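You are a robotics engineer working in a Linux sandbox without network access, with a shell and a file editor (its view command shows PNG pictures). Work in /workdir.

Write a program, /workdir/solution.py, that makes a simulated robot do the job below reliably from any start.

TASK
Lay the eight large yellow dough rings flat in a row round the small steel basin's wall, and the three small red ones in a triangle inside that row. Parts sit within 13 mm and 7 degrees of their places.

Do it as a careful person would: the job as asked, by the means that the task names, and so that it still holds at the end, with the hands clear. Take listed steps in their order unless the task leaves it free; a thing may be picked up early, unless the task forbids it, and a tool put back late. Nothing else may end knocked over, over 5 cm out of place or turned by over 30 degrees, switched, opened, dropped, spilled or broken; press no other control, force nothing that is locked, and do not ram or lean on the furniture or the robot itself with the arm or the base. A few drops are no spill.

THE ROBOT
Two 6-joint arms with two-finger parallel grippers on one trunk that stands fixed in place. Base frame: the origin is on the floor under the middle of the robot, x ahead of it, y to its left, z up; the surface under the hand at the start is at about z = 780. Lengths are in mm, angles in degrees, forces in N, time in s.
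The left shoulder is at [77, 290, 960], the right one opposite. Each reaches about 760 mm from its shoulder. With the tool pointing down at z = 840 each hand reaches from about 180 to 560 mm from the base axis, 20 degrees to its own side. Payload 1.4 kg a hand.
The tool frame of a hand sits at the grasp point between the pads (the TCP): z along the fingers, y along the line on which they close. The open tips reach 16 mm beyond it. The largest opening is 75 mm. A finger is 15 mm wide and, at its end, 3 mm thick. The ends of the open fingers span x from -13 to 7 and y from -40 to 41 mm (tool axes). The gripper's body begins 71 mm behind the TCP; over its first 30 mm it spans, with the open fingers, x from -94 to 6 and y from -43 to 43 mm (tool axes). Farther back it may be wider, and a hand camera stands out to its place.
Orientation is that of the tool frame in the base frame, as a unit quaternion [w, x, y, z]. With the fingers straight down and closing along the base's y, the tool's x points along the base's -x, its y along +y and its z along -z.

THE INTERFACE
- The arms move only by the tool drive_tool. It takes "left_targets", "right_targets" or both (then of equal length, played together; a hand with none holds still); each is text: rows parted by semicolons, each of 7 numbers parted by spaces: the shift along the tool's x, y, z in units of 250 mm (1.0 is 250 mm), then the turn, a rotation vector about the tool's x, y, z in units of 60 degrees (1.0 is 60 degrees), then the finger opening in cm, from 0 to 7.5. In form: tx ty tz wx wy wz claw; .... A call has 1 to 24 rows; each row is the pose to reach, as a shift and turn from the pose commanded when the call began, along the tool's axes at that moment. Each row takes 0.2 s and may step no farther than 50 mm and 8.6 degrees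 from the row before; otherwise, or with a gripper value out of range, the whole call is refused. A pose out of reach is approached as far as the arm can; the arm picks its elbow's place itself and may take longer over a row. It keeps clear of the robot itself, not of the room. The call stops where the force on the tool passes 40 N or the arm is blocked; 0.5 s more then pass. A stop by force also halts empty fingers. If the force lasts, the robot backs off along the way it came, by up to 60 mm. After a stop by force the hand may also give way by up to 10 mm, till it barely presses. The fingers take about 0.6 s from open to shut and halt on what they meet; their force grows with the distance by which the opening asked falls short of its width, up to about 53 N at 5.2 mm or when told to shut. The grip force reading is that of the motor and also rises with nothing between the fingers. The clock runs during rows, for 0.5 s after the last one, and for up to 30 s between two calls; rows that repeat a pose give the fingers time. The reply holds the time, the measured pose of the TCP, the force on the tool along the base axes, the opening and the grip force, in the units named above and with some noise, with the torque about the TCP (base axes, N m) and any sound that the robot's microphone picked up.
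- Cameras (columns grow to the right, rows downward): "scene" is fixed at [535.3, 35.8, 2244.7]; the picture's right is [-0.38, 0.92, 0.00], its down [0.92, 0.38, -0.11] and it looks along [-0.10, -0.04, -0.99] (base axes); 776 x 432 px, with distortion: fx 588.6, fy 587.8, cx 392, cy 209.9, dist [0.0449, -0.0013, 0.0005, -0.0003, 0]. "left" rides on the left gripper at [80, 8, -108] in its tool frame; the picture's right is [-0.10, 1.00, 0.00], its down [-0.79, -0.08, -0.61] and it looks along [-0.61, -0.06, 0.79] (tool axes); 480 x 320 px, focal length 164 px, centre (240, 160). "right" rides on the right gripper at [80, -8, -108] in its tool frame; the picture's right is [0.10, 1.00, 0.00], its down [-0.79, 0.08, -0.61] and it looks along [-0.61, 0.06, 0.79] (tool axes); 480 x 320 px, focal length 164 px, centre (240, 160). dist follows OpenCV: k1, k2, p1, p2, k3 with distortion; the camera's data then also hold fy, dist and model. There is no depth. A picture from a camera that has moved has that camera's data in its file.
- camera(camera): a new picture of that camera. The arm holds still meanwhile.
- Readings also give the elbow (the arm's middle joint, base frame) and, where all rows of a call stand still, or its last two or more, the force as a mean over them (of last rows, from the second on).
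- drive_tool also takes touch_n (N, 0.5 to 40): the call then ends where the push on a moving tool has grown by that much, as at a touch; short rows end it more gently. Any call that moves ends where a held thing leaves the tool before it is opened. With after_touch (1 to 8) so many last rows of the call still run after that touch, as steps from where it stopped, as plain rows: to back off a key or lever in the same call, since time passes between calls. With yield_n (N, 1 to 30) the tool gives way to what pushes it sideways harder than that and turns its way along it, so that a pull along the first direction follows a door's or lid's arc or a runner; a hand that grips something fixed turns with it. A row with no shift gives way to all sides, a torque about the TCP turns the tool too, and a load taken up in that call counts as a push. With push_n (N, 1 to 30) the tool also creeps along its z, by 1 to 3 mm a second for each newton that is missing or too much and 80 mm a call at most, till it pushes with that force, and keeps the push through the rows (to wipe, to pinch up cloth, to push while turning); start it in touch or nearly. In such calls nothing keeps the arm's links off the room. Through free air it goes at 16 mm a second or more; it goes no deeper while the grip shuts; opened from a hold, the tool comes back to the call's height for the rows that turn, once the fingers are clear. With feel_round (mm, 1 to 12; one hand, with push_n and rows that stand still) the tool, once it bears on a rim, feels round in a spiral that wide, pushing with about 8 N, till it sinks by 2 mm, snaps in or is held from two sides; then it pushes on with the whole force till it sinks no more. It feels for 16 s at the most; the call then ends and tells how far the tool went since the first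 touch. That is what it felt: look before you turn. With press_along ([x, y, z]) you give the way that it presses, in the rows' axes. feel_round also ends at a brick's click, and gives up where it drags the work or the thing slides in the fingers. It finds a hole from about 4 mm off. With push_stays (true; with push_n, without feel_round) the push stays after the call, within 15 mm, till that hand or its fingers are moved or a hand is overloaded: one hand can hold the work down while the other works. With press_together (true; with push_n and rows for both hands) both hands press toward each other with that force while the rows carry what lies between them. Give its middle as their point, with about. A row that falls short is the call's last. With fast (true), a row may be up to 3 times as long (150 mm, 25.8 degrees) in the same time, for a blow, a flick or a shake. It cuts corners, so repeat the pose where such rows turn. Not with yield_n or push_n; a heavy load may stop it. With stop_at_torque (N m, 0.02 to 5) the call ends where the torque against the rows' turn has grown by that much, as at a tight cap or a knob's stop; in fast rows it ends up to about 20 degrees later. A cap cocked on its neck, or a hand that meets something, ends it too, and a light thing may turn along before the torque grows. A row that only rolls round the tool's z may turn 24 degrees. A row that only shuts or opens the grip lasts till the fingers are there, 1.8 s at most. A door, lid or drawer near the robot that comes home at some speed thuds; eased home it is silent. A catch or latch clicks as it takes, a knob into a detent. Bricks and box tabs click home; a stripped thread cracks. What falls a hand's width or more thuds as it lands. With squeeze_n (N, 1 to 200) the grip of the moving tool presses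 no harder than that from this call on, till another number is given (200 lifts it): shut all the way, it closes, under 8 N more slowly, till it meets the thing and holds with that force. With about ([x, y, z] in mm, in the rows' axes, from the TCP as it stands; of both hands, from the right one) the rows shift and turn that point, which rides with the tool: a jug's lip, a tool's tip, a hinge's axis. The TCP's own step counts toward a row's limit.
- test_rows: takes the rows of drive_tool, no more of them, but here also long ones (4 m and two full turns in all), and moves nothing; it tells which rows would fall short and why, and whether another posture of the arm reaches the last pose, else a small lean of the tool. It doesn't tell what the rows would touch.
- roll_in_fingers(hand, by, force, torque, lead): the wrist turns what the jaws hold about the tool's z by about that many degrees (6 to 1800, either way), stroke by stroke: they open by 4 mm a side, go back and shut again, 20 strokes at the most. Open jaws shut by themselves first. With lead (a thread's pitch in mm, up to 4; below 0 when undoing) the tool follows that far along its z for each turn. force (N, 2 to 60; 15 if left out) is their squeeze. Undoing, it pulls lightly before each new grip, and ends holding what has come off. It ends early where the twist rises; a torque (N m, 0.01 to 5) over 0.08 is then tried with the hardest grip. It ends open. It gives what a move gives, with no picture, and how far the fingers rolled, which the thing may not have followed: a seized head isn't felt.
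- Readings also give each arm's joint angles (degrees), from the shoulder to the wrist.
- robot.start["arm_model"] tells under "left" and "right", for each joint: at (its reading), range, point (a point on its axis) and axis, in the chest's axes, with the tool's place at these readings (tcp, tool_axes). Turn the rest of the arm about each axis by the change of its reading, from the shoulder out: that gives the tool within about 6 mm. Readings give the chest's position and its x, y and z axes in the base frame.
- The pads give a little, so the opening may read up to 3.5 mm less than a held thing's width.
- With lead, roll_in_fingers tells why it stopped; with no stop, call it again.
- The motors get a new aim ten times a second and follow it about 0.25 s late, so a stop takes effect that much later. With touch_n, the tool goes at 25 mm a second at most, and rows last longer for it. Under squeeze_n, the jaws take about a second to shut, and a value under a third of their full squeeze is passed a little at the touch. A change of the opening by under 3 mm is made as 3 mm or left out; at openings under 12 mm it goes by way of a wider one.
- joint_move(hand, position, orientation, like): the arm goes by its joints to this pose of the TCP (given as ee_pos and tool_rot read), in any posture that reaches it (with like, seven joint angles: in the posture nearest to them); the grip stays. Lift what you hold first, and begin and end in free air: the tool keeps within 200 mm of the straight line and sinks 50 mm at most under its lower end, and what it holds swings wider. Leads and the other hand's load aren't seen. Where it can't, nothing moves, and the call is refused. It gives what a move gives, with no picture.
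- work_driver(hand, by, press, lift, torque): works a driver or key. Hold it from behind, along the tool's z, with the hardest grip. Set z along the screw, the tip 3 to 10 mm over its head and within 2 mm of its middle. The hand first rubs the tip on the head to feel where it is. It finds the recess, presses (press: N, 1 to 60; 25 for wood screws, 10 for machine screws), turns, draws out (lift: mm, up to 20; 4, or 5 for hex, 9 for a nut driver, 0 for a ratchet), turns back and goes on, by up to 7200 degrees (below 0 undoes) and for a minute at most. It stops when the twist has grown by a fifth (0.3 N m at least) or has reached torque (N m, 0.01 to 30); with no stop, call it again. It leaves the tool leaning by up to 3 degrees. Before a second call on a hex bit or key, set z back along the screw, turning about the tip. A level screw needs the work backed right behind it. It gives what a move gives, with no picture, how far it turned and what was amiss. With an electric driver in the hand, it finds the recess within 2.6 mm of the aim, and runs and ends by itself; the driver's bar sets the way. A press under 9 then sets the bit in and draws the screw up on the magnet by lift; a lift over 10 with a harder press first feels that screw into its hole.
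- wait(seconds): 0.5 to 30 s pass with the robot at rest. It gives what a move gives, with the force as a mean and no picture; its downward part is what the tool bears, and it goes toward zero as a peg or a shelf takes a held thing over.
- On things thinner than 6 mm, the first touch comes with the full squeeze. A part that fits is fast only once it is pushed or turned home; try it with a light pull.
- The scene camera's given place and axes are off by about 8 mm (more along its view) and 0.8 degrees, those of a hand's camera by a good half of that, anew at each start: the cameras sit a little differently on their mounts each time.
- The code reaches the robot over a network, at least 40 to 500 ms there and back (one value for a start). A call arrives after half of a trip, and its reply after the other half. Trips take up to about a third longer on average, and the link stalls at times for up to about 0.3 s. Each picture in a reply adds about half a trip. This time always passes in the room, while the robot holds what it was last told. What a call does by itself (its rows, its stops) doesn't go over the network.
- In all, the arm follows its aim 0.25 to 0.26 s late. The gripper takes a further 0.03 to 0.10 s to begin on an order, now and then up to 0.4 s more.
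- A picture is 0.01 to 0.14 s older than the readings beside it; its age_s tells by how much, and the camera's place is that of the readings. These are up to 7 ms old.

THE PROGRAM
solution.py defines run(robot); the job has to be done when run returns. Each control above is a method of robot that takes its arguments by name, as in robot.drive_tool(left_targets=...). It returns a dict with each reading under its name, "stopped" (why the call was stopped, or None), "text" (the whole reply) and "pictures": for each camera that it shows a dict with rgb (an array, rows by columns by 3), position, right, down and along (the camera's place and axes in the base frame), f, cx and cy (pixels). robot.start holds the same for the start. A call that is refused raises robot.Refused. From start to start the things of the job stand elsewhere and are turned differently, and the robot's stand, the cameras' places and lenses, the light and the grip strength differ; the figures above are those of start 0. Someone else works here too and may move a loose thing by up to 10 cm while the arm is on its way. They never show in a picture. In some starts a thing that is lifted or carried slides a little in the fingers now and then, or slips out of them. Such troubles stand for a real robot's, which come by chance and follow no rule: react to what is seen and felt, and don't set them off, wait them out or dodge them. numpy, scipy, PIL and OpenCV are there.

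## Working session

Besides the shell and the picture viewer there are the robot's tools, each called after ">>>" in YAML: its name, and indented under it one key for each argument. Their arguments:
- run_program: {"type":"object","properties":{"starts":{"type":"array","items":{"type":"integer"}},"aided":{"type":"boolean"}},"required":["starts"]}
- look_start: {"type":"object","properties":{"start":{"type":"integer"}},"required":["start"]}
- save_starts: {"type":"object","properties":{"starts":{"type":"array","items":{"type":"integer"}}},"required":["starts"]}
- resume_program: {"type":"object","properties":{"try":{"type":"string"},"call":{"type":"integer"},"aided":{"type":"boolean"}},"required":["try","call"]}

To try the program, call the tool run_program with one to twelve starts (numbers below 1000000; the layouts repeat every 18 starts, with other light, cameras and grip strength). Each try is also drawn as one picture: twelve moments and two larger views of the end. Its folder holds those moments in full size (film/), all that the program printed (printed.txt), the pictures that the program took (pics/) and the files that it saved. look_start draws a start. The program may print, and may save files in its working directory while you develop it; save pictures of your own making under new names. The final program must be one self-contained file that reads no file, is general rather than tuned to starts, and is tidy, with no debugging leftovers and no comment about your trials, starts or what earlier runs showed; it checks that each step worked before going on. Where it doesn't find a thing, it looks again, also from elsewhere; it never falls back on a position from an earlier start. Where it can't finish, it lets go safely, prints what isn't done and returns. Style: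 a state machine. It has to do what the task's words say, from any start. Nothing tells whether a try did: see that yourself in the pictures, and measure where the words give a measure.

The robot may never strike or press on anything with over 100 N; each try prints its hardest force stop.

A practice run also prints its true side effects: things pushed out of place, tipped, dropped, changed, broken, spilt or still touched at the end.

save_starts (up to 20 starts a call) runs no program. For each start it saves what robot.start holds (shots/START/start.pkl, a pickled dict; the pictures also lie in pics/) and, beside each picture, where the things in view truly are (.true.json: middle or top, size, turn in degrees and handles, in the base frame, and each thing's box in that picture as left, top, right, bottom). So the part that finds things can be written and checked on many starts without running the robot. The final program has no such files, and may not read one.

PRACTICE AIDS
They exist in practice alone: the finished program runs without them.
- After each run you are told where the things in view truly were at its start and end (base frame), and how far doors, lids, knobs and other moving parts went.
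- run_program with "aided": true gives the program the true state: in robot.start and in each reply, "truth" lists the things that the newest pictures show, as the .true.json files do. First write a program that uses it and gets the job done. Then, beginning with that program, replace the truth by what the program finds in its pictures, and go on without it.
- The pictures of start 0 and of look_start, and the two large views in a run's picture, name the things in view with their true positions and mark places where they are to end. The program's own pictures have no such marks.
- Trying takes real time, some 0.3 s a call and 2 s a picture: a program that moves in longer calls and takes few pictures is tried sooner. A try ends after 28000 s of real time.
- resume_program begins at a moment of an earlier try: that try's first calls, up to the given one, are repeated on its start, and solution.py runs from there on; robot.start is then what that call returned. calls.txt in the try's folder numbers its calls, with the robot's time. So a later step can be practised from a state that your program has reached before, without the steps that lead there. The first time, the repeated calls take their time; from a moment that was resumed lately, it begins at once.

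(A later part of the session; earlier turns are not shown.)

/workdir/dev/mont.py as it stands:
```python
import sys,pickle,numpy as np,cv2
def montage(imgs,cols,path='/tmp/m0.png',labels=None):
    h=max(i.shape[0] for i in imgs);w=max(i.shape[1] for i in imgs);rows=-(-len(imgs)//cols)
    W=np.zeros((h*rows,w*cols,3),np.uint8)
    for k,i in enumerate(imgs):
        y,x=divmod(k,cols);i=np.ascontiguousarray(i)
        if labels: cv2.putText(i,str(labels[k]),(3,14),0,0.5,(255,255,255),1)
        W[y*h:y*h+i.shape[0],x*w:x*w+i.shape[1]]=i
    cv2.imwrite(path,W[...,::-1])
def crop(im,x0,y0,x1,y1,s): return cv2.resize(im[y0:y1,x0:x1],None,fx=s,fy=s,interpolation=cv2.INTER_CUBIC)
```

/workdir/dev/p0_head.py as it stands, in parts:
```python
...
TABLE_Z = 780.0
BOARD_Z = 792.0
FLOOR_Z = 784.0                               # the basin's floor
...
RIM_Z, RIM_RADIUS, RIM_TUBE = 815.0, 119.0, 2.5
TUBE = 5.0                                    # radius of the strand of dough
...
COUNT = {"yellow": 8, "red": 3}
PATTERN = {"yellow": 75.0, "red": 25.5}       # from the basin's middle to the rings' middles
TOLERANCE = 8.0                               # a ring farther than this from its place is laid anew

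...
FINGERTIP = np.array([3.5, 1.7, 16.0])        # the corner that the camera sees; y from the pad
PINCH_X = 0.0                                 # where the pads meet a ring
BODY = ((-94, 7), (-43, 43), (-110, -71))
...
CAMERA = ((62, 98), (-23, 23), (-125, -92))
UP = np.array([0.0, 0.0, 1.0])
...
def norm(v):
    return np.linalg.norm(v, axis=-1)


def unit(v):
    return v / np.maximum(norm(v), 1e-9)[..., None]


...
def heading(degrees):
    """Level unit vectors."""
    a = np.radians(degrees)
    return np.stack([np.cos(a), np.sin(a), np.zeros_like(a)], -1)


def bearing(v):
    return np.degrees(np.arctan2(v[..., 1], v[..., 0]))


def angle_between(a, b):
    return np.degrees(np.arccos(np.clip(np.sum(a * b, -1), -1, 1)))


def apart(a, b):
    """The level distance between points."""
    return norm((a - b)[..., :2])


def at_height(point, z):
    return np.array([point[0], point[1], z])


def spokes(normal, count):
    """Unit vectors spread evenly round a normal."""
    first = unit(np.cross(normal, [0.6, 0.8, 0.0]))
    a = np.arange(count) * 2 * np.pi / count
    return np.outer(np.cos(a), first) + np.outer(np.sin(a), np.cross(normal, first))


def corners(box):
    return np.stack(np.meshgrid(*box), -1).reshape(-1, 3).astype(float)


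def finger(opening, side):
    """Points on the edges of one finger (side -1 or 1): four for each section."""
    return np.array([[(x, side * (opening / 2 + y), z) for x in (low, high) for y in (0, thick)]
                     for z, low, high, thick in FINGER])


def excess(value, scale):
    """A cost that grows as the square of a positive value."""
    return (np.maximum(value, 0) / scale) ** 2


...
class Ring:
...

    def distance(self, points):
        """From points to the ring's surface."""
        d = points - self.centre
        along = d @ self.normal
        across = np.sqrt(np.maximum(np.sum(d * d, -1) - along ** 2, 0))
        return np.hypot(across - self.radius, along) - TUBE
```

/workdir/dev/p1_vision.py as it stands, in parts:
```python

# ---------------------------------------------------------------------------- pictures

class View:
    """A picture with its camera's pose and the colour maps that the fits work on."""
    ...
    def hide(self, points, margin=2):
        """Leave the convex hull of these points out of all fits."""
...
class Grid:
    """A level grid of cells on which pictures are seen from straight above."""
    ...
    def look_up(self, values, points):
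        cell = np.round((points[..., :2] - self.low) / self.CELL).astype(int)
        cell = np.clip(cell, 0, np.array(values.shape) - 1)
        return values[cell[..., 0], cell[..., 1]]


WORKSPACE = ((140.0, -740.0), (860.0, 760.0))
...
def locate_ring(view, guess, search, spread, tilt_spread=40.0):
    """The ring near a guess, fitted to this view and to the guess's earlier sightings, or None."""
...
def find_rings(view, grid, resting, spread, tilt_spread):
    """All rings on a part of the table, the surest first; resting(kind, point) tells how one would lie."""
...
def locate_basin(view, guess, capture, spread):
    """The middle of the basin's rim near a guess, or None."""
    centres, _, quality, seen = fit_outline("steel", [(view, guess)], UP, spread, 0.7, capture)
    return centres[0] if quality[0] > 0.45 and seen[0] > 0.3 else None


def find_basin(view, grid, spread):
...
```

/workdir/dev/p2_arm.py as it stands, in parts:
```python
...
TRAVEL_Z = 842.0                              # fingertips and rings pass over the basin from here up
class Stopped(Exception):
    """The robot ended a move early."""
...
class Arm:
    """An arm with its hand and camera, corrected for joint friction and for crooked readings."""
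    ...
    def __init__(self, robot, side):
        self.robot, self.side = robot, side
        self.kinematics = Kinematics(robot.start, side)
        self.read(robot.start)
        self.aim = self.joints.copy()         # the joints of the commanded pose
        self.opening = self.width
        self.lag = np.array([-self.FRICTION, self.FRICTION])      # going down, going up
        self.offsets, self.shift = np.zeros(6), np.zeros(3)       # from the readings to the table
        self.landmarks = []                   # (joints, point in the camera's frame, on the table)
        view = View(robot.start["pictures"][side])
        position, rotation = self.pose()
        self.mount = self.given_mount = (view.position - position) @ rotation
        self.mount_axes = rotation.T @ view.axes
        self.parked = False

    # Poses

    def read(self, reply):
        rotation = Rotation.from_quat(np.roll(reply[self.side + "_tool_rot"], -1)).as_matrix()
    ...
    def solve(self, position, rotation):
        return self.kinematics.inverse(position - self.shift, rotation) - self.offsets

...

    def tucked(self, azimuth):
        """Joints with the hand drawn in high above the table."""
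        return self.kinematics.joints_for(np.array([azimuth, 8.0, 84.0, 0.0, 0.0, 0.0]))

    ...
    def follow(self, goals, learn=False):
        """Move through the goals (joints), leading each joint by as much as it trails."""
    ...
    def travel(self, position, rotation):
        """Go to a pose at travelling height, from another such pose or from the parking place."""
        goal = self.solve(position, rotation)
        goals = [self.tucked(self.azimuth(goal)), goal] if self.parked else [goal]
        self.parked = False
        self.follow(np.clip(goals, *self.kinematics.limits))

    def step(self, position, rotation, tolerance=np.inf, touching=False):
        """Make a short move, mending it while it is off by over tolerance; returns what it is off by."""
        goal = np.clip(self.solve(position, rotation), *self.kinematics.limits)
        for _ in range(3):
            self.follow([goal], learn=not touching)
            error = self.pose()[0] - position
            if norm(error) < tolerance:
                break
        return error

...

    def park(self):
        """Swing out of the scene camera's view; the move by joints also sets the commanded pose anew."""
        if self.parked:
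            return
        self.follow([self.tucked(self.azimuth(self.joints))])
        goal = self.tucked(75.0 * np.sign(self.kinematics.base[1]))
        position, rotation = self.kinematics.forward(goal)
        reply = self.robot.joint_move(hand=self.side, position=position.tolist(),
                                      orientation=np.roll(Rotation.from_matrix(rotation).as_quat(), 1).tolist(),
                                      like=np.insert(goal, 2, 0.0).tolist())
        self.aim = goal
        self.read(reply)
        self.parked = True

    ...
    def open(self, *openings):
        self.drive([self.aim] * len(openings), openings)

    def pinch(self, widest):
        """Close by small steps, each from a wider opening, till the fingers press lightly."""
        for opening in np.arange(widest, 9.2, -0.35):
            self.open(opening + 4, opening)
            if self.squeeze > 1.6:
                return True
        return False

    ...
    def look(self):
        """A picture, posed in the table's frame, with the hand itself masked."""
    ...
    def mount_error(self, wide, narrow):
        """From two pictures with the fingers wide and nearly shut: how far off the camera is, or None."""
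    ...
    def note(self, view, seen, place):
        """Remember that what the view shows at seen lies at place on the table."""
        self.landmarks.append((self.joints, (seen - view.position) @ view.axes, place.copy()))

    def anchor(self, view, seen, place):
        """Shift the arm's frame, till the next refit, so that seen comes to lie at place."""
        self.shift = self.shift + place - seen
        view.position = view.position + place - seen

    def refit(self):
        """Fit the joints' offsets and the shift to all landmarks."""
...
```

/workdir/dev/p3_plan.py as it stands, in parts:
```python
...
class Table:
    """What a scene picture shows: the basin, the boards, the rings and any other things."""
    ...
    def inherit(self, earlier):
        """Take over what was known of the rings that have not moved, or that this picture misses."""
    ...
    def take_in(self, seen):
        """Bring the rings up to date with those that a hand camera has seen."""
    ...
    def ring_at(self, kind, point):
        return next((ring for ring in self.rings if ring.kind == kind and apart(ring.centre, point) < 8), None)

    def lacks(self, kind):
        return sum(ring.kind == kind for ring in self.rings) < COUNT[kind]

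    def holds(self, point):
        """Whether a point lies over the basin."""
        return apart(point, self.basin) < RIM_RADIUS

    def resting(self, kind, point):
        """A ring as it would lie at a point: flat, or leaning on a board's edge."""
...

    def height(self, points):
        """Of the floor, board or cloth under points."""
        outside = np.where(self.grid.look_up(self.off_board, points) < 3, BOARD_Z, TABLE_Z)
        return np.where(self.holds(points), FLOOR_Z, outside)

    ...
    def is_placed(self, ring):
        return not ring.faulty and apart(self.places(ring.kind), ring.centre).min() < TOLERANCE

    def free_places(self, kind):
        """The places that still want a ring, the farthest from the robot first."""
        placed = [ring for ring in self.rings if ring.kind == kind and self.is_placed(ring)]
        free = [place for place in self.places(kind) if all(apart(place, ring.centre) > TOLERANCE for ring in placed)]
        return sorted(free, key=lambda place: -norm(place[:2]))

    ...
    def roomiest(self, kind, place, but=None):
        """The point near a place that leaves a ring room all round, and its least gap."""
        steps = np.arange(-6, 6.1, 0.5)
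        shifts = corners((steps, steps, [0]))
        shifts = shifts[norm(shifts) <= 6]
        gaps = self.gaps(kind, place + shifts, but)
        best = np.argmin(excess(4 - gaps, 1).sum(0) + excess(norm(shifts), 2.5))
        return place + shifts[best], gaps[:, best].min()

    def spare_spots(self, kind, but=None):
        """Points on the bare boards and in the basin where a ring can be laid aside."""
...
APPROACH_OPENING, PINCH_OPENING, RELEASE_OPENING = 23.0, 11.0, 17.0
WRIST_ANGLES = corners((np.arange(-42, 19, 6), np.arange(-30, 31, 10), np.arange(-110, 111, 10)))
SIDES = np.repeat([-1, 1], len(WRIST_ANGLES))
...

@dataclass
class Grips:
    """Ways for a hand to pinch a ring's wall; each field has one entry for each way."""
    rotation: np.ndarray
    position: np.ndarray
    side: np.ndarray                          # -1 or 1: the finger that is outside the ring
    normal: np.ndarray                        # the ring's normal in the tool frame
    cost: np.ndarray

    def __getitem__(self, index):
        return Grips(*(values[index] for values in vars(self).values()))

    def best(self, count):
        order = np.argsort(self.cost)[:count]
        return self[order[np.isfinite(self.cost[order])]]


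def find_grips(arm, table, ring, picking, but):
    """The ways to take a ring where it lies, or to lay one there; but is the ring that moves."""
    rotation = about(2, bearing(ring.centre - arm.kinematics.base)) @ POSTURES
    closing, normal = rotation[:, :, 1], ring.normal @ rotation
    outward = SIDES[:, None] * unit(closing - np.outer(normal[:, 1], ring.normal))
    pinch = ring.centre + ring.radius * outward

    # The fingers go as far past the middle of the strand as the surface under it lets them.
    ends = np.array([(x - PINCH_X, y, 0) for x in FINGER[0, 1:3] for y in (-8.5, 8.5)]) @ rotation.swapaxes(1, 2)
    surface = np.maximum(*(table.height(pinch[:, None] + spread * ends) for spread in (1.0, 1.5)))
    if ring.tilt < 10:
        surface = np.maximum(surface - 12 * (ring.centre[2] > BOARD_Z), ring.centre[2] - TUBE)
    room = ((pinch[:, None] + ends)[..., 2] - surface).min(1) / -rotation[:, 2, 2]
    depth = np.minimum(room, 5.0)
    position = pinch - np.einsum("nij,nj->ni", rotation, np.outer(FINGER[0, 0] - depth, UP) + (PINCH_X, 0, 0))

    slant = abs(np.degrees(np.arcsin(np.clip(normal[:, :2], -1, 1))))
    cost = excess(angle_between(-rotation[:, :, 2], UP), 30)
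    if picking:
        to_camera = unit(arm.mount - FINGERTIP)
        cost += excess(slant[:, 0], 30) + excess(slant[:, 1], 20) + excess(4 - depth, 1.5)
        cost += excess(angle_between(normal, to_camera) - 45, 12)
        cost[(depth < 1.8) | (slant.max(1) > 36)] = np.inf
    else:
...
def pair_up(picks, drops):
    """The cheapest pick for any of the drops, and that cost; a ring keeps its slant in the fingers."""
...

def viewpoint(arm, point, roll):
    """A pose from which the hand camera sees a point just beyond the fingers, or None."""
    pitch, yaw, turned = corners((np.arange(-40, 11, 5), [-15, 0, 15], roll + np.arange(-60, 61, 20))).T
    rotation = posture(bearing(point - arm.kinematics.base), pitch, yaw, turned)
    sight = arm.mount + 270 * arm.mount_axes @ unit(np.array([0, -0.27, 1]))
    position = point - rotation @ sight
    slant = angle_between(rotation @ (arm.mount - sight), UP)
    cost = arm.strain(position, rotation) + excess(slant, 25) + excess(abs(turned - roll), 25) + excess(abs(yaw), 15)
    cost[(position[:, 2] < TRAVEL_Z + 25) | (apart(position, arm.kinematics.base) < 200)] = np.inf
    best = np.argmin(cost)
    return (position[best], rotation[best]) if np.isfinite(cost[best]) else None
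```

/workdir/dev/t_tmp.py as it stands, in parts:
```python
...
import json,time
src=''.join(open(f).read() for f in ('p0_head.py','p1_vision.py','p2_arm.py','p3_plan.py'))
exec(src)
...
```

```bash
cd /workdir/dev; export OMP_NUM_THREADS=1; python - <<'E'
s=open('p0_head.py').read()
s=s.replace('''    def distance(self, points):''','''    def carried(self, position, rotation):
        """From the frame of a tool at this pose to the base frame."""
        return Ring(self.kind, position + rotation @ self.centre, rotation @ self.normal)

    def in_tool(self, position, rotation):
        return self.carried(-position @ rotation, rotation.T)

    def distance(self, points):''')
s=s.replace("PINCH_X = 0.0  ","PINCH_X = -1.0 ")
s=s.replace('''TOLERANCE = 8.0 ''','''WALL_WIDTH = {"yellow": 11.6, "red": 12.8}    # the widest opening at which the pads press on a ring
TOLERANCE = 8.0 ''')
open('p0_head.py','w').write(s)

s=open('p2_arm.py').read()
s=s.replace('''        self.parked = False

    # Poses
''','''        self.parked = False
        self.held = None                      # the ring in the fingers, in the tool frame

    # Poses
''')
s=s.replace('''    def tucked(self, azimuth):''','''    def overhang(self, rotation):
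        """How far the fingertips, or the ring that they hold, reach below the TCP."""
        lows = [(finger(self.opening, side)[0] @ rotation[2]).min() for side in (-1, 1)]
        if self.held:
            ring = self.held.carried(np.zeros(3), rotation)
            lows.append(ring.centre[2] - ring.radius * norm(ring.normal[:2]) - TUBE)
        return -min(lows)

    def laying(self, place, rotation):
        """Where the TCP is when the held ring is set down with its middle at a place."""
        return at_height(place - rotation @ self.held.centre, place[2] - TUBE + self.overhang(rotation))

    def tucked(self, azimuth):''')
a=s.index('    def step(self'); b=s.index('    def park(self')
s=s[:a]+'''    def hover(self, position, rotation):
        self.travel(at_height(position, TRAVEL_Z + self.overhang(rotation)), rotation)

    def step(self, position, rotation, touching=False):
        """Make a short move; returns what it is off by."""
        self.follow([np.clip(self.solve(position, rotation), *self.kinematics.limits)], learn=not touching)
        return self.pose()[0] - position

    def mend(self, position, rotation, tolerance):
        """Step to a pose, up to three times, while the hand is farther from it than tolerance."""
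        for _ in range(3):
            if norm(self.pose()[0] - position) > tolerance:
                self.step(position, rotation)

    def rise(self, along_tool=0.0):
        """Draw back along the fingers by so much, then go straight up to travelling height."""
        position, rotation = self.pose()
        back = position - along_tool * rotation[:, 2]
        top = at_height(back, max(back[2], TRAVEL_Z + self.overhang(rotation)))
        goals = [self.solve(p, rotation) for p in ([back, top] if along_tool else [top])]
        self.follow(np.clip(goals, *self.kinematics.limits))

'''+s[b:]
s=s.rstrip('\n')+'\n'
open('p2_arm.py','w').write(s)

s=open('p3_plan.py').read()
s=s.replace('''    def height(self, points):''','''    def seat(self, ring, normal):
        """Set how a ring leans, and with that how high its middle lies."""
        if angle_between(normal, UP) < 10:
            ring.normal, base = UP, self.height(ring.centre + 8 * spokes(UP, 4)).max()
        else:
            ring.normal, base = normal, self.height(ring.centre + ring.radius * unit(at_height(normal, 0)))
        ring.centre = at_height(ring.centre, base + TUBE + ring.radius * norm(ring.normal[:2]))
        ring.examined = True

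    def height(self, points):''')
s=s.replace('''        best = np.argmin(excess(4 - gaps, 1).sum(0) + excess(norm(shifts), 2.5))
''','''        best = np.argmin(excess(1 - gaps[0], 1) + excess(3 - gaps[1:], 1).sum(0) + excess(norm(shifts), 2))
''')
s=s.replace('''def viewpoint(arm, point, roll):''','''@dataclass
class Transfer:
    """A ring's way to a place."""
    arm: Arm
    ring: Ring
    place: np.ndarray
    grip: Grips
    cost: float


def cheapest(transfers):
    best = min(transfers, key=lambda transfer: transfer.cost, default=None)
    return best if best and np.isfinite(best.cost) else None


def plan_transfer(arms, table, rings, place):
    """The best transfer of one of these rings to a place, or to a spot on the way there; or None.

    With place None, the ring is only to be laid aside.
    """
    kind, moved = rings[0].kind, rings[0] if len(rings) == 1 else None
    picks = {(arm, ring): find_grips(arm, table, ring, True, ring) for arm in arms for ring in rings}

    def grips_at(point, picking):
        return {arm: find_grips(arm, table, Ring(kind, point), picking, moved) for arm in arms}

    def transfers_to(point, drops, extra):
        for (arm, ring), ways in picks.items():
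            grip, cost = pair_up(ways, drops[arm])
            yield Transfer(arm, ring, point, grip, cost + extra + 2 * ring.tries * (moved is None))

    options = []
    if place is not None:
        drops = grips_at(place, False)
        options = list(transfers_to(place, drops, 0.0))
        if cheapest(options) and cheapest(options).cost < DETOUR_COST + 1:
            return cheapest(options)
    spots = [spot for spot in table.spare_spots(kind, moved) if all(apart(spot, r.centre) > 20 for r in rings)]
    spots = [spot for spot in spots if place is not None or not table.holds(spot)]
    shared = sorted(spots, key=lambda spot: max(apart(spot, arm.kinematics.base) for arm in arms))[:6]
    for spot in shared + sorted(spots, key=lambda spot: apart(spot, rings[0].centre))[:3]:
        onward = 0.0
        if place is not None:
            onward = min(pair_up(ways, drops[arm])[1] for arm, ways in grips_at(spot, True).items())
        options += transfers_to(spot, grips_at(spot, False), onward + DETOUR_COST)
    return cheapest(options)


def plan_drop(arm, table, side, place):
    """The tool's axes for laying the held ring flat at a place, or None."""
    drops = find_grips(arm, table, Ring(arm.held.kind, place), False, None)
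    slant = angle_between(drops.normal, arm.held.normal)
    drops.cost += np.where((drops.side == side) & (slant < 45), excess(slant, 10), np.inf)
    return next(iter(drops.best(1).rotation), None)


def viewpoint(arm, table, point, roll):''')
s=s.replace('''    cost[(position[:, 2] < TRAVEL_Z + 25) | (apart(position, arm.kinematics.base) < 200)] = np.inf
''','''    cost[(position[:, 2] < TRAVEL_Z + 25) | (apart(position, arm.kinematics.base) < 200)] = np.inf
    if table:
        hand = position[:, None] + np.vstack([corners(BODY), corners(CAMERA)]) @ rotation.swapaxes(1, 2)
        cost += table.grid.look_up(table.others, hand).sum(1)
''')
s=s.replace("WRIST_ANGLES = corners","DETOUR_COST = 6.0                             # of laying a ring down on the way\nWRIST_ANGLES = corners")
s=s.rstrip('\n')+'\n'
open('p3_plan.py','w').write(s)
E
cat > p4_job.py <<'E'


# ---------------------------------------------------------------------------- the job

State = Enum("State", "SURVEY CALIBRATE SEARCH DECIDE APPROACH GRASP CARRY LAY INSPECT RECOVER FINISH DONE")
MOST_VISITS = {State.SURVEY: 70, State.CARRY: 80, State.INSPECT: 70, State.RECOVER: 20}
MOST_TRIES = 8                                # for each ring
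LOW = 14.0                                    # the last look is taken from so far above


def match(seen, known):
    """Pair the things that a hand camera shows with known ones, allowing for a common shift."""
    pairs = [(a, b) for a in seen for b in known if a.kind == b.kind and apart(a.centre, b.centre) < 90]
    if not pairs:
        return []
    shifts = np.array([b.centre - a.centre for a, b in pairs])
    agree = apart(shifts[:, None], shifts) < 15
    best = np.argmax(agree.sum(1) - norm(shifts) / 40)
    return [pair for pair, fits in zip(pairs, agree[best]) if fits]


class Job:
    """The state machine: each state is a method that returns the next state."""

    def __init__(self, robot):
        self.robot = robot
        self.arms = [Arm(robot, side) for side in ("left", "right")]
        self.table = None
        self.transfer = None                  # the one under way
        self.rotation = self.target = None    # how and where its ring is to be set down
        self.tried_places = []
        self.searched = set()
        self.calibrated = self.verified = False

    def run(self):
        state, visits = State.SURVEY, Counter()
        while state is not State.DONE:
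            visits[state] += 1
            if visits[state] > MOST_VISITS.get(state, np.inf):
                state = State.FINISH
            dbg("==", state.name)  #DBG
            try:
                state = getattr(self, state.name.lower())()
            except (Stopped, self.robot.Refused) as reason:
                print(f"{state.name.lower()} was cut short: {reason}")
                state = State.RECOVER

    # Finding things

    def survey(self):
        """With both arms out of the way, see what lies where."""
        for arm in self.arms:
            arm.park()
            arm.refit()
        for _ in range(3):
            view = View(self.robot.camera(camera="scene")["pictures"]["scene"])
            basin = find_basin(view, Grid(*WORKSPACE), (30, 30, 1.5))
            if basin is not None:
                break
        else:
            basin = self.seek_basin()
        if basin is None:
            print("The basin is nowhere to be seen.")
            self.table = None
            return State.FINISH
        table = Table(view, at_height(basin, RIM_Z))
        if self.table:
            table.inherit(self.table)
        self.table = table
        dbg_table(table)  #DBG
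        return State.DECIDE if self.calibrated else State.CALIBRATE

    def sweep(self):
        """Hand camera pictures of all the table within reach, each with a grid for its middle."""
        for arm in self.arms:
            inward = -np.sign(arm.kinematics.base[1])
            for azimuth, radius in ((35, 380), (30, 560), (0, 540), (0, 350), (-25, 380)):
                point = at_height(arm.kinematics.base + radius * heading(inward * azimuth), TABLE_Z)
                pose = viewpoint(arm, self.table, point, 0.0)
                if pose:
                    arm.travel(*pose)
                    yield arm.look(), Grid(point - 200, point + 200)
            arm.park()

    def seek_basin(self):
        basins = (find_basin(view, grid, (30, 30, 5)) for view, grid in self.sweep())
        return next((basin for basin in basins if basin is not None), None)

    def search(self):
        """Look with the hand cameras for rings that the scene camera doesn't show."""
        table = self.table
        for view, grid in self.sweep():
            for ring in find_rings(view, grid, table.resting, (30, 30, 8), 30.0):
                near = any(other.kind == ring.kind and apart(other.centre, ring.centre) < 15 for other in table.rings)
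                if table.lacks(ring.kind) and not near:
                    table.seat(ring, ring.normal)
                    table.rings.append(replace(ring, sightings=[]))
            if not any(map(table.lacks, COUNT)):
                break
        return State.SURVEY

    def calibrate(self):
        """Learn how each arm's readings and camera sit in the scene camera's frame."""
        table = self.table
        known = table.rings + [Ring("steel", table.basin)]
        for arm in self.arms:
            own = [ring.centre for ring in table.rings if ring.centre[1] * arm.kinematics.base[1] > 0]
            middle = np.mean(own, 0) if own else at_height(arm.kinematics.base + (380, 0, 0), BOARD_Z)
            errors = []
            for point, roll in ((table.basin, 0), (middle, -60), (middle, 60), ((middle + table.basin) / 2, 0)):
                pose = viewpoint(arm, table, point, roll)
                if not pose:
                    continue
                arm.open(75.0, 75.0)
                arm.travel(*pose)
                view, grid = arm.look(), Grid(point - 230, point + 230)
                arm.open(12.0, 12.0)
                errors.append(arm.mount_error(view, arm.look()))
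                seen = find_rings(view, grid, table.resting, (30, 30, 30), 15.0)
                rim = find_basin(view, grid, (30, 30, 30))
                pairs = match(seen + ([] if rim is None else [Ring("steel", rim)]), known)
                for a, b in pairs:
                    arm.note(view, a.centre, b.centre)
                arm.refit()
                dbg(arm.side, "seen", len(seen), "rim", rim, "pairs", len(pairs), "mount", errors[-1], "offsets", arm.offsets, arm.shift)  #DBG
                dbg("   ", [np.round(a.centre - b.centre, 1).tolist() for a, b in pairs])  #DBG
            errors = [error for error in errors if error is not None]
            if errors:
                arm.mount = arm.mount + np.median(errors, 0)
            arm.park()
        self.calibrated = True
        return State.SURVEY

    # Choosing

    def decide(self):
        """Choose the next transfer: the yellow row first, and rings astray in the basin before others."""
        table = self.table
        for kind in COUNT:
            places = table.free_places(kind)
            loose = [ring for ring in table.rings
                     if ring.kind == kind and not table.is_placed(ring) and ring.tries < MOST_TRIES]
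            strays = [ring for ring in loose if table.holds(ring.centre)]
            outside = [ring for ring in loose if ring not in strays]
            choices = [([ring], place) for ring in strays for place in places + [None]]
            choices += [(outside, place) for place in places if outside]
            for rings, place in choices:
                if place is None or table.roomiest(kind, place, rings[0])[1] > -3:
                    self.transfer = plan_transfer(self.arms, table, rings, place)
                    if self.transfer:
                        dbg_transfer(self.transfer, place)  #DBG
                        return State.APPROACH
            if places and table.lacks(kind) and kind not in self.searched:
                self.searched.add(kind)
                return State.SEARCH
            if places and loose and self.make_room(kind, places[0]):
                return State.DECIDE
        self.transfer = None
        return State.FINISH if self.verified else State.INSPECT

    def make_room(self, kind, place):
        """Mark the placed ring that crowds a place most for laying anew; tells whether there is one."""
        gaps = self.table.gaps(kind, place)[1:]
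        crowding = [(gap, ring) for gap, ring in zip(gaps, self.table.rings)
                    if gap < 0 and self.table.is_placed(ring) and ring.tries < MOST_TRIES]
        if crowding:
            min(crowding, key=lambda entry: entry[0])[1].faulty = True
        return bool(crowding)

    # Picking up

    def approach(self):
        """Hover over the ring and see how it lies; plan anew where that is not as was thought."""
        arm, ring = self.transfer.arm, self.transfer.ring
        ring.tries += 1
        arm.open(APPROACH_OPENING)
        for _ in range(4):
            grip, normal, height = self.transfer.grip, ring.normal, ring.centre[2]
            arm.hover(grip.position, grip.rotation)
            view = arm.look()
            seen = locate_ring(view, ring, 15.0, (10, 10, 5))
            dbg_seen("hover", arm, ring, seen)  #DBG
            if seen is None:
                self.table.rings.remove(ring)
                break
            self.table.seat(ring, seen.normal)
            arm.note(view, seen.centre, ring.centre)
            arm.anchor(view, seen.centre, ring.centre)
            ring.sightings = [(view, ring.centre)] + seen.sightings[1:]
            if angle_between(normal, ring.normal) < 5 and abs(height - ring.centre[2]) < 2:
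                return State.GRASP
            self.transfer = plan_transfer([arm], self.table, [ring], self.transfer.place)
            if not self.transfer:
                break
            dbg_transfer(self.transfer, None)  #DBG
        return State.SURVEY

    def grasp(self):
        """Lower the fingers astride the ring's wall, pinch it and lift it."""
        arm, ring, grip = self.transfer.arm, self.transfer.ring, self.transfer.grip
        axis = grip.rotation[:, 2]
        arm.step(grip.position - LOW * axis, grip.rotation)
        view = arm.look()
        seen = locate_ring(view, ring, 7.5, (5, 5, 3), 8.0)
        dbg_seen("low", arm, ring, seen)  #DBG
        if seen:
            arm.anchor(view, seen.centre, ring.centre)
            arm.mend(grip.position - LOW * axis, grip.rotation, 3.0)
            error = arm.step(grip.position + axis, grip.rotation, touching=True)
            dbg("  down", error @ grip.rotation)  #DBG
            if norm(error) < 5.5 and arm.pinch(WALL_WIDTH[ring.kind]):
                dbg("  pinch", arm.opening, arm.width, arm.squeeze)  #DBG
                arm.held = ring.in_tool(grip.position + axis * (1 + error @ axis), grip.rotation)
                self.table.rings.remove(ring)
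                self.tried_places, self.verified = [], False
                arm.refit()
                arm.rise()
                self.check_hand()
                return State.CARRY
        arm.open(APPROACH_OPENING)
        arm.rise(LOW)
        return State.SURVEY

    def check_hand(self):
        """See how the ring sits in the fingers; returns the picture, with that ring masked."""
        arm = self.transfer.arm
        view = arm.look()
        seen = locate_ring(view, arm.held.carried(*arm.pose()), 7.5, (4, 4, 3), 6.0)
        dbg_held(arm, seen)  #DBG
        if seen:
            arm.held = seen.in_tool(*arm.pose())
        elif arm.squeeze < 1.2:
            raise Stopped("the ring is not in the fingers")
        ring = arm.held.carried(*arm.pose())
        view.hide(ring.centre + (ring.radius + TUBE) * spokes(ring.normal, 16), 4)
        return view

    # Setting down

    def carry(self):
        """Bring the ring over its place."""
        arm, place = self.transfer.arm, self.transfer.place
        self.rotation = plan_drop(arm, self.table, self.transfer.grip.side, place)
        if self.rotation is not None:
            arm.hover(arm.laying(place, self.rotation), self.rotation)
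            if self.line_up():
                return State.LAY
        return self.divert()

    def line_up(self):
        """Look at the place and its neighbours, and choose the very point; tells whether all is well."""
        arm, place, table = self.transfer.arm, self.transfer.place, self.table
        view = self.check_hand()
        if table.holds(place):
            rim = locate_basin(view, table.basin, 10.0, (6, 6, 3))
            dbg("  rim", None if rim is None else rim - table.basin)  #DBG
            if rim is None or apart(rim, table.basin) > 15:
                return False
            arm.note(view, rim, table.basin)
            arm.anchor(view, rim, table.basin)
        seen = find_rings(view, Grid(place - 100, place + 100), table.resting, (6, 6, 1.5), 5.0)
        dbg_neighbours(table, seen)  #DBG
        table.take_in(seen)
        self.target, gap = table.roomiest(arm.held.kind, place)
        dbg("  target", self.target - place, "gap %.1f" % gap)  #DBG
        return gap > -4

    def divert(self):
        """The place can't be used: head for a spare spot on a board instead."""
        transfer, table = self.transfer, self.table
        self.tried_places.append(transfer.place)
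        spots = [spot for spot in table.spare_spots(transfer.ring.kind) if not table.holds(spot)
                 and all(apart(spot, tried) > 30 for tried in self.tried_places)]
        if not spots:
            self.put_back()
            return State.SURVEY
        transfer.place = min(spots, key=lambda spot: apart(spot, transfer.ring.centre))
        transfer.arm.refit()
        return State.CARRY

    def lay(self):
        """Lower the ring, look once more, set it down and let go."""
        arm = self.transfer.arm
        arm.step(arm.laying(self.target, self.rotation) + LOW * UP, self.rotation)
        if not self.line_up():
            arm.rise()
            return self.divert()
        position = arm.laying(self.target, self.rotation)
        arm.mend(position + LOW * UP, self.rotation, 2.5)
        arm.mend(position + UP, self.rotation, 1.4)
        dbg("  laid", arm.pose()[0] - position)  #DBG
        self.table.rings.append(Ring(arm.held.kind, self.target, tries=self.transfer.ring.tries))
        self.let_go(arm)
        return State.INSPECT if self.table.holds(self.target) else State.SURVEY

    def put_back(self):
        """Set the held ring down where it was taken from."""
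        arm, grip = self.transfer.arm, self.transfer.grip
        arm.refit()
        arm.hover(grip.position, grip.rotation)
        arm.step(grip.position + 3 * UP, grip.rotation, touching=True)
        self.let_go(arm)

    @staticmethod
    def let_go(arm):
        arm.held = None
        arm.open(RELEASE_OPENING, RELEASE_OPENING)
        arm.rise(LOW)

    # Checking

    def basin_views(self, arm):
        """Pictures of the basin: from where the hand is, if it is there, then from two sides."""
        if not arm.parked:
            yield arm.look()
        for roll in (-50, 50):
            pose = viewpoint(arm, self.table, at_height(self.table.basin, FLOOR_Z), roll)
            if pose:
                arm.travel(*pose)
                yield arm.look()

    def inspect(self):
        """Check that the ring just laid and its neighbours lie flat; at the end, that all do."""
        table = self.table
        if self.transfer:
            arm, middle, radius = self.transfer.arm, self.target, 30
        else:
            arm = min(self.arms, key=lambda arm: apart(arm.kinematics.base, table.basin))
            middle, radius, self.verified = table.basin, RIM_RADIUS, True
        rings = [ring for ring in table.rings if apart(ring.centre, middle) < radius]
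        seen = {ring: replace(ring, sightings=[]) for ring in rings}
        for count, view in enumerate(self.basin_views(arm)):
            rim = locate_basin(view, table.basin, 10.0, (6, 6, 3))
            if rim is not None:
                arm.anchor(view, rim, table.basin)
            for ring in rings:
                seen[ring] = locate_ring(view, seen[ring], 7.5, (5, 5, 3), 20.0) or seen[ring]
                dbg_inspect(table, ring, seen[ring])  #DBG
            if self.transfer and all(ring.sightings and ring.tilt < 5 for ring in seen.values()):
                break
        for ring in rings:
            if not seen[ring].sightings:
                table.rings.remove(ring)
            elif seen[ring].tilt > 6 and table.gaps(ring.kind, seen[ring].centre, ring).min() < 1:
                ring.faulty = True
                table.seat(ring, seen[ring].normal)
        return State.SURVEY

    def recover(self):
        """After a stop: get clear, and go on with the ring if it is still in the fingers."""
        for arm in self.arms:
            if arm.held and arm.squeeze > 1.2:
                arm.rise()
                return self.divert()
            if not arm.parked:
                arm.held = None
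                arm.open(max(arm.opening, RELEASE_OPENING))
                arm.rise()
        return State.SURVEY

    def finish(self):
        """Leave the hands empty and clear, and say what is not done."""
        for arm in self.arms:
            try:
                if arm.held:
                    self.put_back()
                arm.park()
            except (Stopped, self.robot.Refused) as reason:
                print(f"The {arm.side} hand could not be brought clear: {reason}")
        missing = {kind: len(self.table.free_places(kind)) if self.table else count for kind, count in COUNT.items()}
        for kind, count in missing.items():
            if count:
                print(f"Not done: {count} of the {COUNT[kind]} {kind} rings are not flat in their places.")
        if not any(missing.values()):
            print("All rings lie in their places." if self.verified else "The last check was not made.")
        return State.DONE


def run(robot):
    Job(robot).run()
E
cat > p5_dbg.py <<'E'


# ---- development wrapper
import pickle, time, traceback
np.set_printoptions(precision=1, suppress=True, linewidth=200)
_L = {"log": [], "truth": {}, "clock": 0.0, "f": None, "t0": time.time()}

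def dbg(*a):
    if _L["f"] is None: _L["f"] = open("dbg.txt", "w")
    if a and a[0] == "==": a = a + ("t=%.0f call=%d" % (_L["clock"], len(_L["log"])),)
    print(*a, file=_L["f"], flush=True)

def _true(kind, point):
    """True ring nearest to a table-frame point; returns it with its centre in the table frame."""
    off = _L.get("off")
    c = [x for x in _L["truth"].get("last", []) if "dough ring" in x["name"] and kind in x["name"]]
    if off is None or not c: return None
    x = min(c, key=lambda x: apart(off(np.array(x["centre"])), point))
    return off(np.array(x["centre"])), x["tilt"]

def dbg_table(t):
    T = _L["truth"].get("last", [])
    s = ""
    b = [x for x in T if "small steel basin" in x["name"]]
    if b:
        b = np.array(b[0]["centre"]); d = at_height(t.basin - b, 0)
        B = np.array([x["centre"] for x in T if "dough ring" in x["name"]]); A = np.array([r.centre for r in t.rings])
        if "off" not in _L:
            D = apart(A[:, None], B + d); j = D.argmin(1); ok = D.min(1) < 25
            za, zb = A[ok, 0] + 1j * A[ok, 1], B[j[ok], 0] + 1j * B[j[ok], 1]
            k = np.linalg.lstsq(np.c_[zb, np.ones(len(zb))], za, rcond=None)[0]
            _L["off"] = lambda p: np.array([(k[0] * (p[0] + 1j * p[1]) + k[1]).real, (k[0] * (p[0] + 1j * p[1]) + k[1]).imag, p[2]])
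            dbg("  scene scale %.4f turn %.2f" % (abs(k[0]), np.angle(k[0], deg=True)))
        s = "basin err %s TRUE " % (t.basin - _L["off"](b))[:2] + " ".join("r%.1f/a%.0f/z%.1f/t%.0f" % (apart(c, b), bearing(c - b), c[2], x["tilt"]) for x in T if "dough ring" in x["name"] for c in [np.array(x["centre"])] if apart(c, b) < 119)
    dbg("  table", t.basin[:2], len(t.rings), "placed", sum(map(t.is_placed, t.rings)), "phase", {k: round(float(v)) for k, v in t.phase.items()}, s)
    dbg("   in basin", " ".join("r%.1f/a%.0f%s" % (apart(r.centre, t.basin), bearing(r.centre - t.basin), "F" * r.faulty) for r in t.rings if t.holds(r.centre)))

def dbg_transfer(t, place):
    a = t.arm; j = a.solve(t.grip.position, t.grip.rotation); w = (a.kinematics.gearing @ j + a.kinematics.zero)[3:]
    dbg("  transfer", a.side, t.ring.kind, t.ring.centre, "tilt %.0f" % t.ring.tilt, "->", t.place, "" if place is None or place is t.place else "RELAY", "cost %.1f" % t.cost, "side", t.grip.side, "wrist", w, "tries", t.ring.tries)

def dbg_seen(tag, arm, ring, seen):
    x = _true(ring.kind, ring.centre)
    dbg(" ", tag, "NONE" if seen is None else "d %s tilt %.0f dir %.0f q %.2f" % (seen.centre - ring.centre, seen.tilt, bearing(seen.normal), seen.quality), "guess tilt %.0f dir %.0f" % (ring.tilt, bearing(ring.normal)), "" if x is None else "true d %s tilt %.0f" % (x[0] - ring.centre, x[1]))

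def dbg_held(arm, seen):
    p, R = arm.pose(); h = seen.in_tool(p, R) if seen else None
    x = _true(arm.held.kind, arm.held.carried(p, R).centre)
    dbg("  held", arm.held.centre, np.degrees(np.arcsin(arm.held.normal[:2])), "->", "NONE" if h is None else "%s %s q %.2f tilt %.0f" % (h.centre, np.degrees(np.arcsin(h.normal[:2])), seen.quality, seen.tilt), "sq %.1f" % arm.squeeze, "" if x is None else "true %s tilt %.0f" % ((x[0] - p) @ R, x[1]))

def dbg_neighbours(t, seen):
    out = []
    for r in seen:
        x = _true(r.kind, r.centre); k = t.ring_at(r.kind, r.centre)
        out.append("%s%s q%.1f" % ("NEW" if k is None else "", r.centre - (x[0] if x else k.centre if k else 0), r.quality))
    if out: dbg("  near", *out)

def dbg_inspect(t, ring, seen):
    x = _true(ring.kind, ring.centre); R = _L.get("job").rotation
    dbg("  inspect", ring.kind, "n", len(seen.sightings), "d", seen.centre - ring.centre, "tilt %.1f q %.2f gap %.1f" % (seen.tilt, seen.quality, t.gaps(ring.kind, seen.centre, ring).min()), "" if x is None else "true d %s (tool %s) tilt %.1f" % (x[0] - ring.centre, (x[0] - ring.centre) @ R, x[1]))

class _Spy:
    def __init__(self, robot):
        self._r, self.start, self.Refused = robot, robot.start, robot.Refused
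    def __getattr__(self, name):
        def call(**kw):
            r = getattr(self._r, name)(**kw)
            _L["clock"] = r.get("clock", 0)
            if r.get("truth"):
                T = r["truth"]; _L["truth"]["last"] = T.get("things", T) if isinstance(T, dict) else T
            _L["log"].append((name, kw, r))
            if r.get("stopped"): dbg("  STOPPED", name, r["stopped"])
            return r
        return call

def run(robot):
    try:
        _L["job"] = Job(_Spy(robot)); _L["job"].run()
    except Exception:
        dbg(traceback.format_exc()); print(traceback.format_exc()[-600:])
    finally:
        print("clock %.0f calls %d real %.0f" % (_L["clock"], len(_L["log"]), time.time() - _L["t0"]))
        pickle.dump((robot.start, _L["log"]), open("log.pkl", "wb"))
E
cat > build.sh <<'E'
#!/bin/bash
cd /workdir/dev
if [ "$1" = final ]; then cat p0_head.py p1_vision.py p2_arm.py p3_plan.py p4_job.py | grep -v '#DBG' > ../solution.py
else cat p0_head.py p1_vision.py p2_arm.py p3_plan.py p4_job.py p5_dbg.py > ../solution.py; fi
python -m py_compile ../solution.py && wc -l ../solution.py
E
chmod +x build.sh; ./build.sh; df -h /workdir | tail -1
python - <<'E'
import pickle
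st,log=pickle.load(open('/workdir/runs/007_start13/log.pkl','rb')) if __import__('os').path.exists('/workdir/runs/007_start13/log.pkl') else (None,None)
import glob
print(glob.glob('/workdir/runs/*'))
st,log=pickle.load(open(sorted(glob.glob('/workdir/runs/00[4-7]*/log.pkl'))[-1],'rb'))
for n,tag,kw,r in log:
    if n=='camera': print(r.keys(), type(r['truth']), str(r['truth'])[:900]); break
for n,tag,kw,r in log:
    if n=='drive_tool': print(r.keys(), list(r['pictures']), str(r.get('truth'))[:100]); break
E
```

```text
1516 ../solution.py
/dev/vda        252G  1.7G   80G   3% /
['/workdir/runs/006_start5', '/workdir/runs/008_start13', '/workdir/runs/004_start5', '/workdir/runs/008_start5', '/workdir/runs/004_start9', '/workdir/runs/003_start0', '/workdir/runs/002_start1', '/workdir/runs/007_start5', '/workdir/runs/005_start12']
dict_keys(['stopped', 'text', 'taken', 'truth', 'pictures']) <class 'list'> [{'name': 'small steel basin', 'centre': [455.0, -65.0, 799.0], 'size': [243.0, 243.0, 38.0], 'yaw': -87.0, 'tilt': 0, 'foot_top_z': [780.0, 817.0]}, {'name': 'large yellow dough ring', 'centre': [394.0, 383.0, 797.0], 'size': [54.0, 54.0, 10.0], 'yaw': -168.0, 'tilt': 0, 'foot_top_z': [792.0, 802.0]}, {'name': 'large yellow dough ring', 'centre': [394.0, 299.0, 797.0], 'size': [54.0, 54.0, 10.0], 'yaw': -133.0, 'tilt': 0, 'foot_top_z': [792.0, 802.0]}, {'name': 'large yellow dough ring', 'centre': [402.0, 215.0, 797.0], 'size': [54.0, 54.0, 10.0], 'yaw': -160.0, 'tilt': 0, 'foot_top_z': [792.0, 802.0]}, {'name': 'large yellow dough ring', 'centre': [391.0, 114.0, 797.0], 'size': [54.0, 54.0, 10.0], 'yaw': 30.0, 'tilt': 0, 'foot_top_z': [792.0, 802.0]}, {'name': 'large yellow dough ring', 'centre': [477.0, 389.0, 797.0], 'size': [54.0, 54.0, 10.0], 'yaw': 94.0, 'tilt':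 0, 'foot_top_z': [
dict_keys(['stopped', 'text', 'clock', 'left_ee_pos', 'left_tool_rot', 'left_wrist_force', 'left_mean force', 'left_wrist_torque', 'left_gripper_width', 'left_gripper_force', 'left_joint angles', 'left_elbow', 'right_ee_pos', 'right_tool_rot', 'right_wrist_force', 'right_mean force', 'right_wrist_torque', 'right_gripper_width', 'right_gripper_force', 'right_joint angles', 'right_elbow', "right joints allow a turn about the tool's z of", 'chest position', 'chest axes', 'truth', 'pictures']) [] [{'name': 'small steel basin', 'centre': [455.0, -65.0, 799.0], 'size': [243.0, 243.0, 38.0], 'yaw':
```

```bash
cd /workdir/dev; export OMP_NUM_THREADS=1; sed -i 's/_L\["clock"\] = r.get("clock", 0)/_L["clock"] = r.get("clock", _L["clock"])/' p5_dbg.py; cat > t_plan.py <<'E'
from mont import *
import json,time,types
exec(''.join(open(f).read() for f in ('p0_head.py','p1_vision.py','p2_arm.py','p3_plan.py','p4_job.py')))
np.set_printoptions(precision=0,suppress=True,linewidth=170)
dbg=dbg_transfer=lambda *a:None
for s in map(int,sys.argv[1:]):
    st=pickle.load(open(f'/workdir/shots/{s}/start.pkl','rb'));T=json.load(open(f'/workdir/shots/{s}/pics/000_scene.true.json'))['things']
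    st.setdefault('stopped',None)
    job=Job(types.SimpleNamespace(start=st))
    v=View(st['pictures']['scene']);b=find_basin(v,Grid(*WORKSPACE),(30,30,1.5));t=job.table=Table(v,at_height(b,RIM_Z))
    off=at_height(b-[x for x in T if 'basin' in x['name']][0]['centre'],0)
    for a in job.arms: a.shift=off.copy()
    for x in T:
        if 'dough ring' in x['name'] and apart(np.array([r.centre for r in t.rings]),np.array(x['centre'])+off).min()>25:
            t.rings.append(t.resting('red' if 'red' in x['name'] else 'yellow',np.array(x['centre'])+off))
    out=[];t0=time.time()
    for k in range(30):
        if job.decide() is not State.APPROACH: break
        tr=job.transfer;arm=tr.arm;tr.ring.tries+=1
        arm.held=tr.ring.in_tool(tr.grip.position,tr.grip.rotation);t.rings.remove(tr.ring)
        R=plan_drop(arm,t,tr.grip.side,tr.place)
        sl=arm.held.carried(np.zeros(3),R).tilt if R is not None else -1
        final=apart(t.places(tr.ring.kind),tr.place).min()<1
        out.append('%s%s%.0f%s'%(arm.side[0].upper() if final else arm.side[0],'' if final else ('b' if t.holds(tr.place) else 'w'),tr.cost,'' if sl<12 and sl>=0 else '(s%d)'%sl))
        t.rings.append(Ring(tr.ring.kind,tr.place,tries=tr.ring.tries));arm.held=None
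    vp=[viewpoint(a,t,t.basin,0) is not None for a in job.arms]
    print(s,b[:2]-off[:2],'placed',sum(map(t.is_placed,t.rings)),'%.0fs'%(time.time()-t0),vp,' '.join(out),flush=True)
E
(python t_plan.py 0 1 2 3 4 5 6 7 8 > /tmp/o1 2>&1 &) ; python t_plan.py 9 10 11 12 13 14 15 16 17 > /tmp/o2 2>&1; sleep 20; cat /tmp/o1 /tmp/o2
```

```text
0 [ 547. -106.] placed 11 5s [True, True] R1 R0 L2 R5 L1 lw6 R2 L2 R14 R0 R0 R0
1 [638. -56.] placed 11 5s [True, True] R6(s15) lw10 R6 L7(s15) lw8 R4 L4 L5(s14) L3 L5(s18) R3 R4 R3
2 [ 559. -148.] placed 11 2s [True, True] R1 R0 R1 R4 L3 L3 L2 L5(s18) R0 R0 R2
3 [ 439. -159.] placed 11 5s [True, True] R1 R2 L1 R5 L1 lw6 R2 L1 L16 R0 R0 R0
4 [ 390. -143.] placed 11 4s [True, True] R0 R0 R0 R1 L0 L2 L0 L2 R0 R1 R2
5 [455. -65.] placed 11 3s [True, True] R0 L1 L0 L1 L0 L0 L0 L0 R0 R0 R1
6 [376. -44.] placed 11 6s [True, True] L0 L0 L0 L1 L4 L8 L12 R13 R0 R0 R1
7 [ 466. -108.] placed 11 4s [True, True] R1 L3 L1 L5 L1 L3(s12) L0 R14 R0 R1 R1
8 [ 565. -131.] placed 11 2s [True, True] R1 R1 R1 R5 L3 L5(s14) L3 L4(s12) R0 R0 R1
9 [ 552. -143.] placed 11 4s [True, True] R1 R2 R2 lw6 R2 L4(s12) lw6 R2 L3 L4(s13) R0 R0 R0
10 [ 501. -150.] placed 11 2s [True, True] R0 R1 R1 L4 L2 L2 L1 L2 R0 R0 R0
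11 [492. -59.] placed 11 2s [True, True] R0 L2 L1 L4 L0 L1 L0 L0 R0 R0 R1
12 [ 577. -163.] placed 11 4s [True, True] R1 R1 R2 lw6 R2 L7(s15) lw6 R2 L5 L6(s13) R0 R0 R0
13 [398.  -1.] placed 11 7s [True, True] L0 L0 L0 L1 L12 L13 L14 L15 R0 R1 R1
14 [449. -52.] placed 11 4s [True, True] R0 R1 L0 L1 L0 L0 L0 L7 R0 R1 R1
15 [ 497. -150.] placed 11 3s [True, True] R0 R0 R0 R2 L1 R2 L1 L2 R0 R0 R1
16 [ 460. -150.] placed 11 3s [True, True] R0 R0 R1 R1 L1 L1 L1 L11 R0 R1 R1
17 [ 360. -150.] placed 11 8s [True, True] R0 R0 R0 L1 L0 L1 R12 R15 R0 R14 R18
```

```bash
cd /workdir/dev; ./build.sh
```

```text
1516 ../solution.py
```

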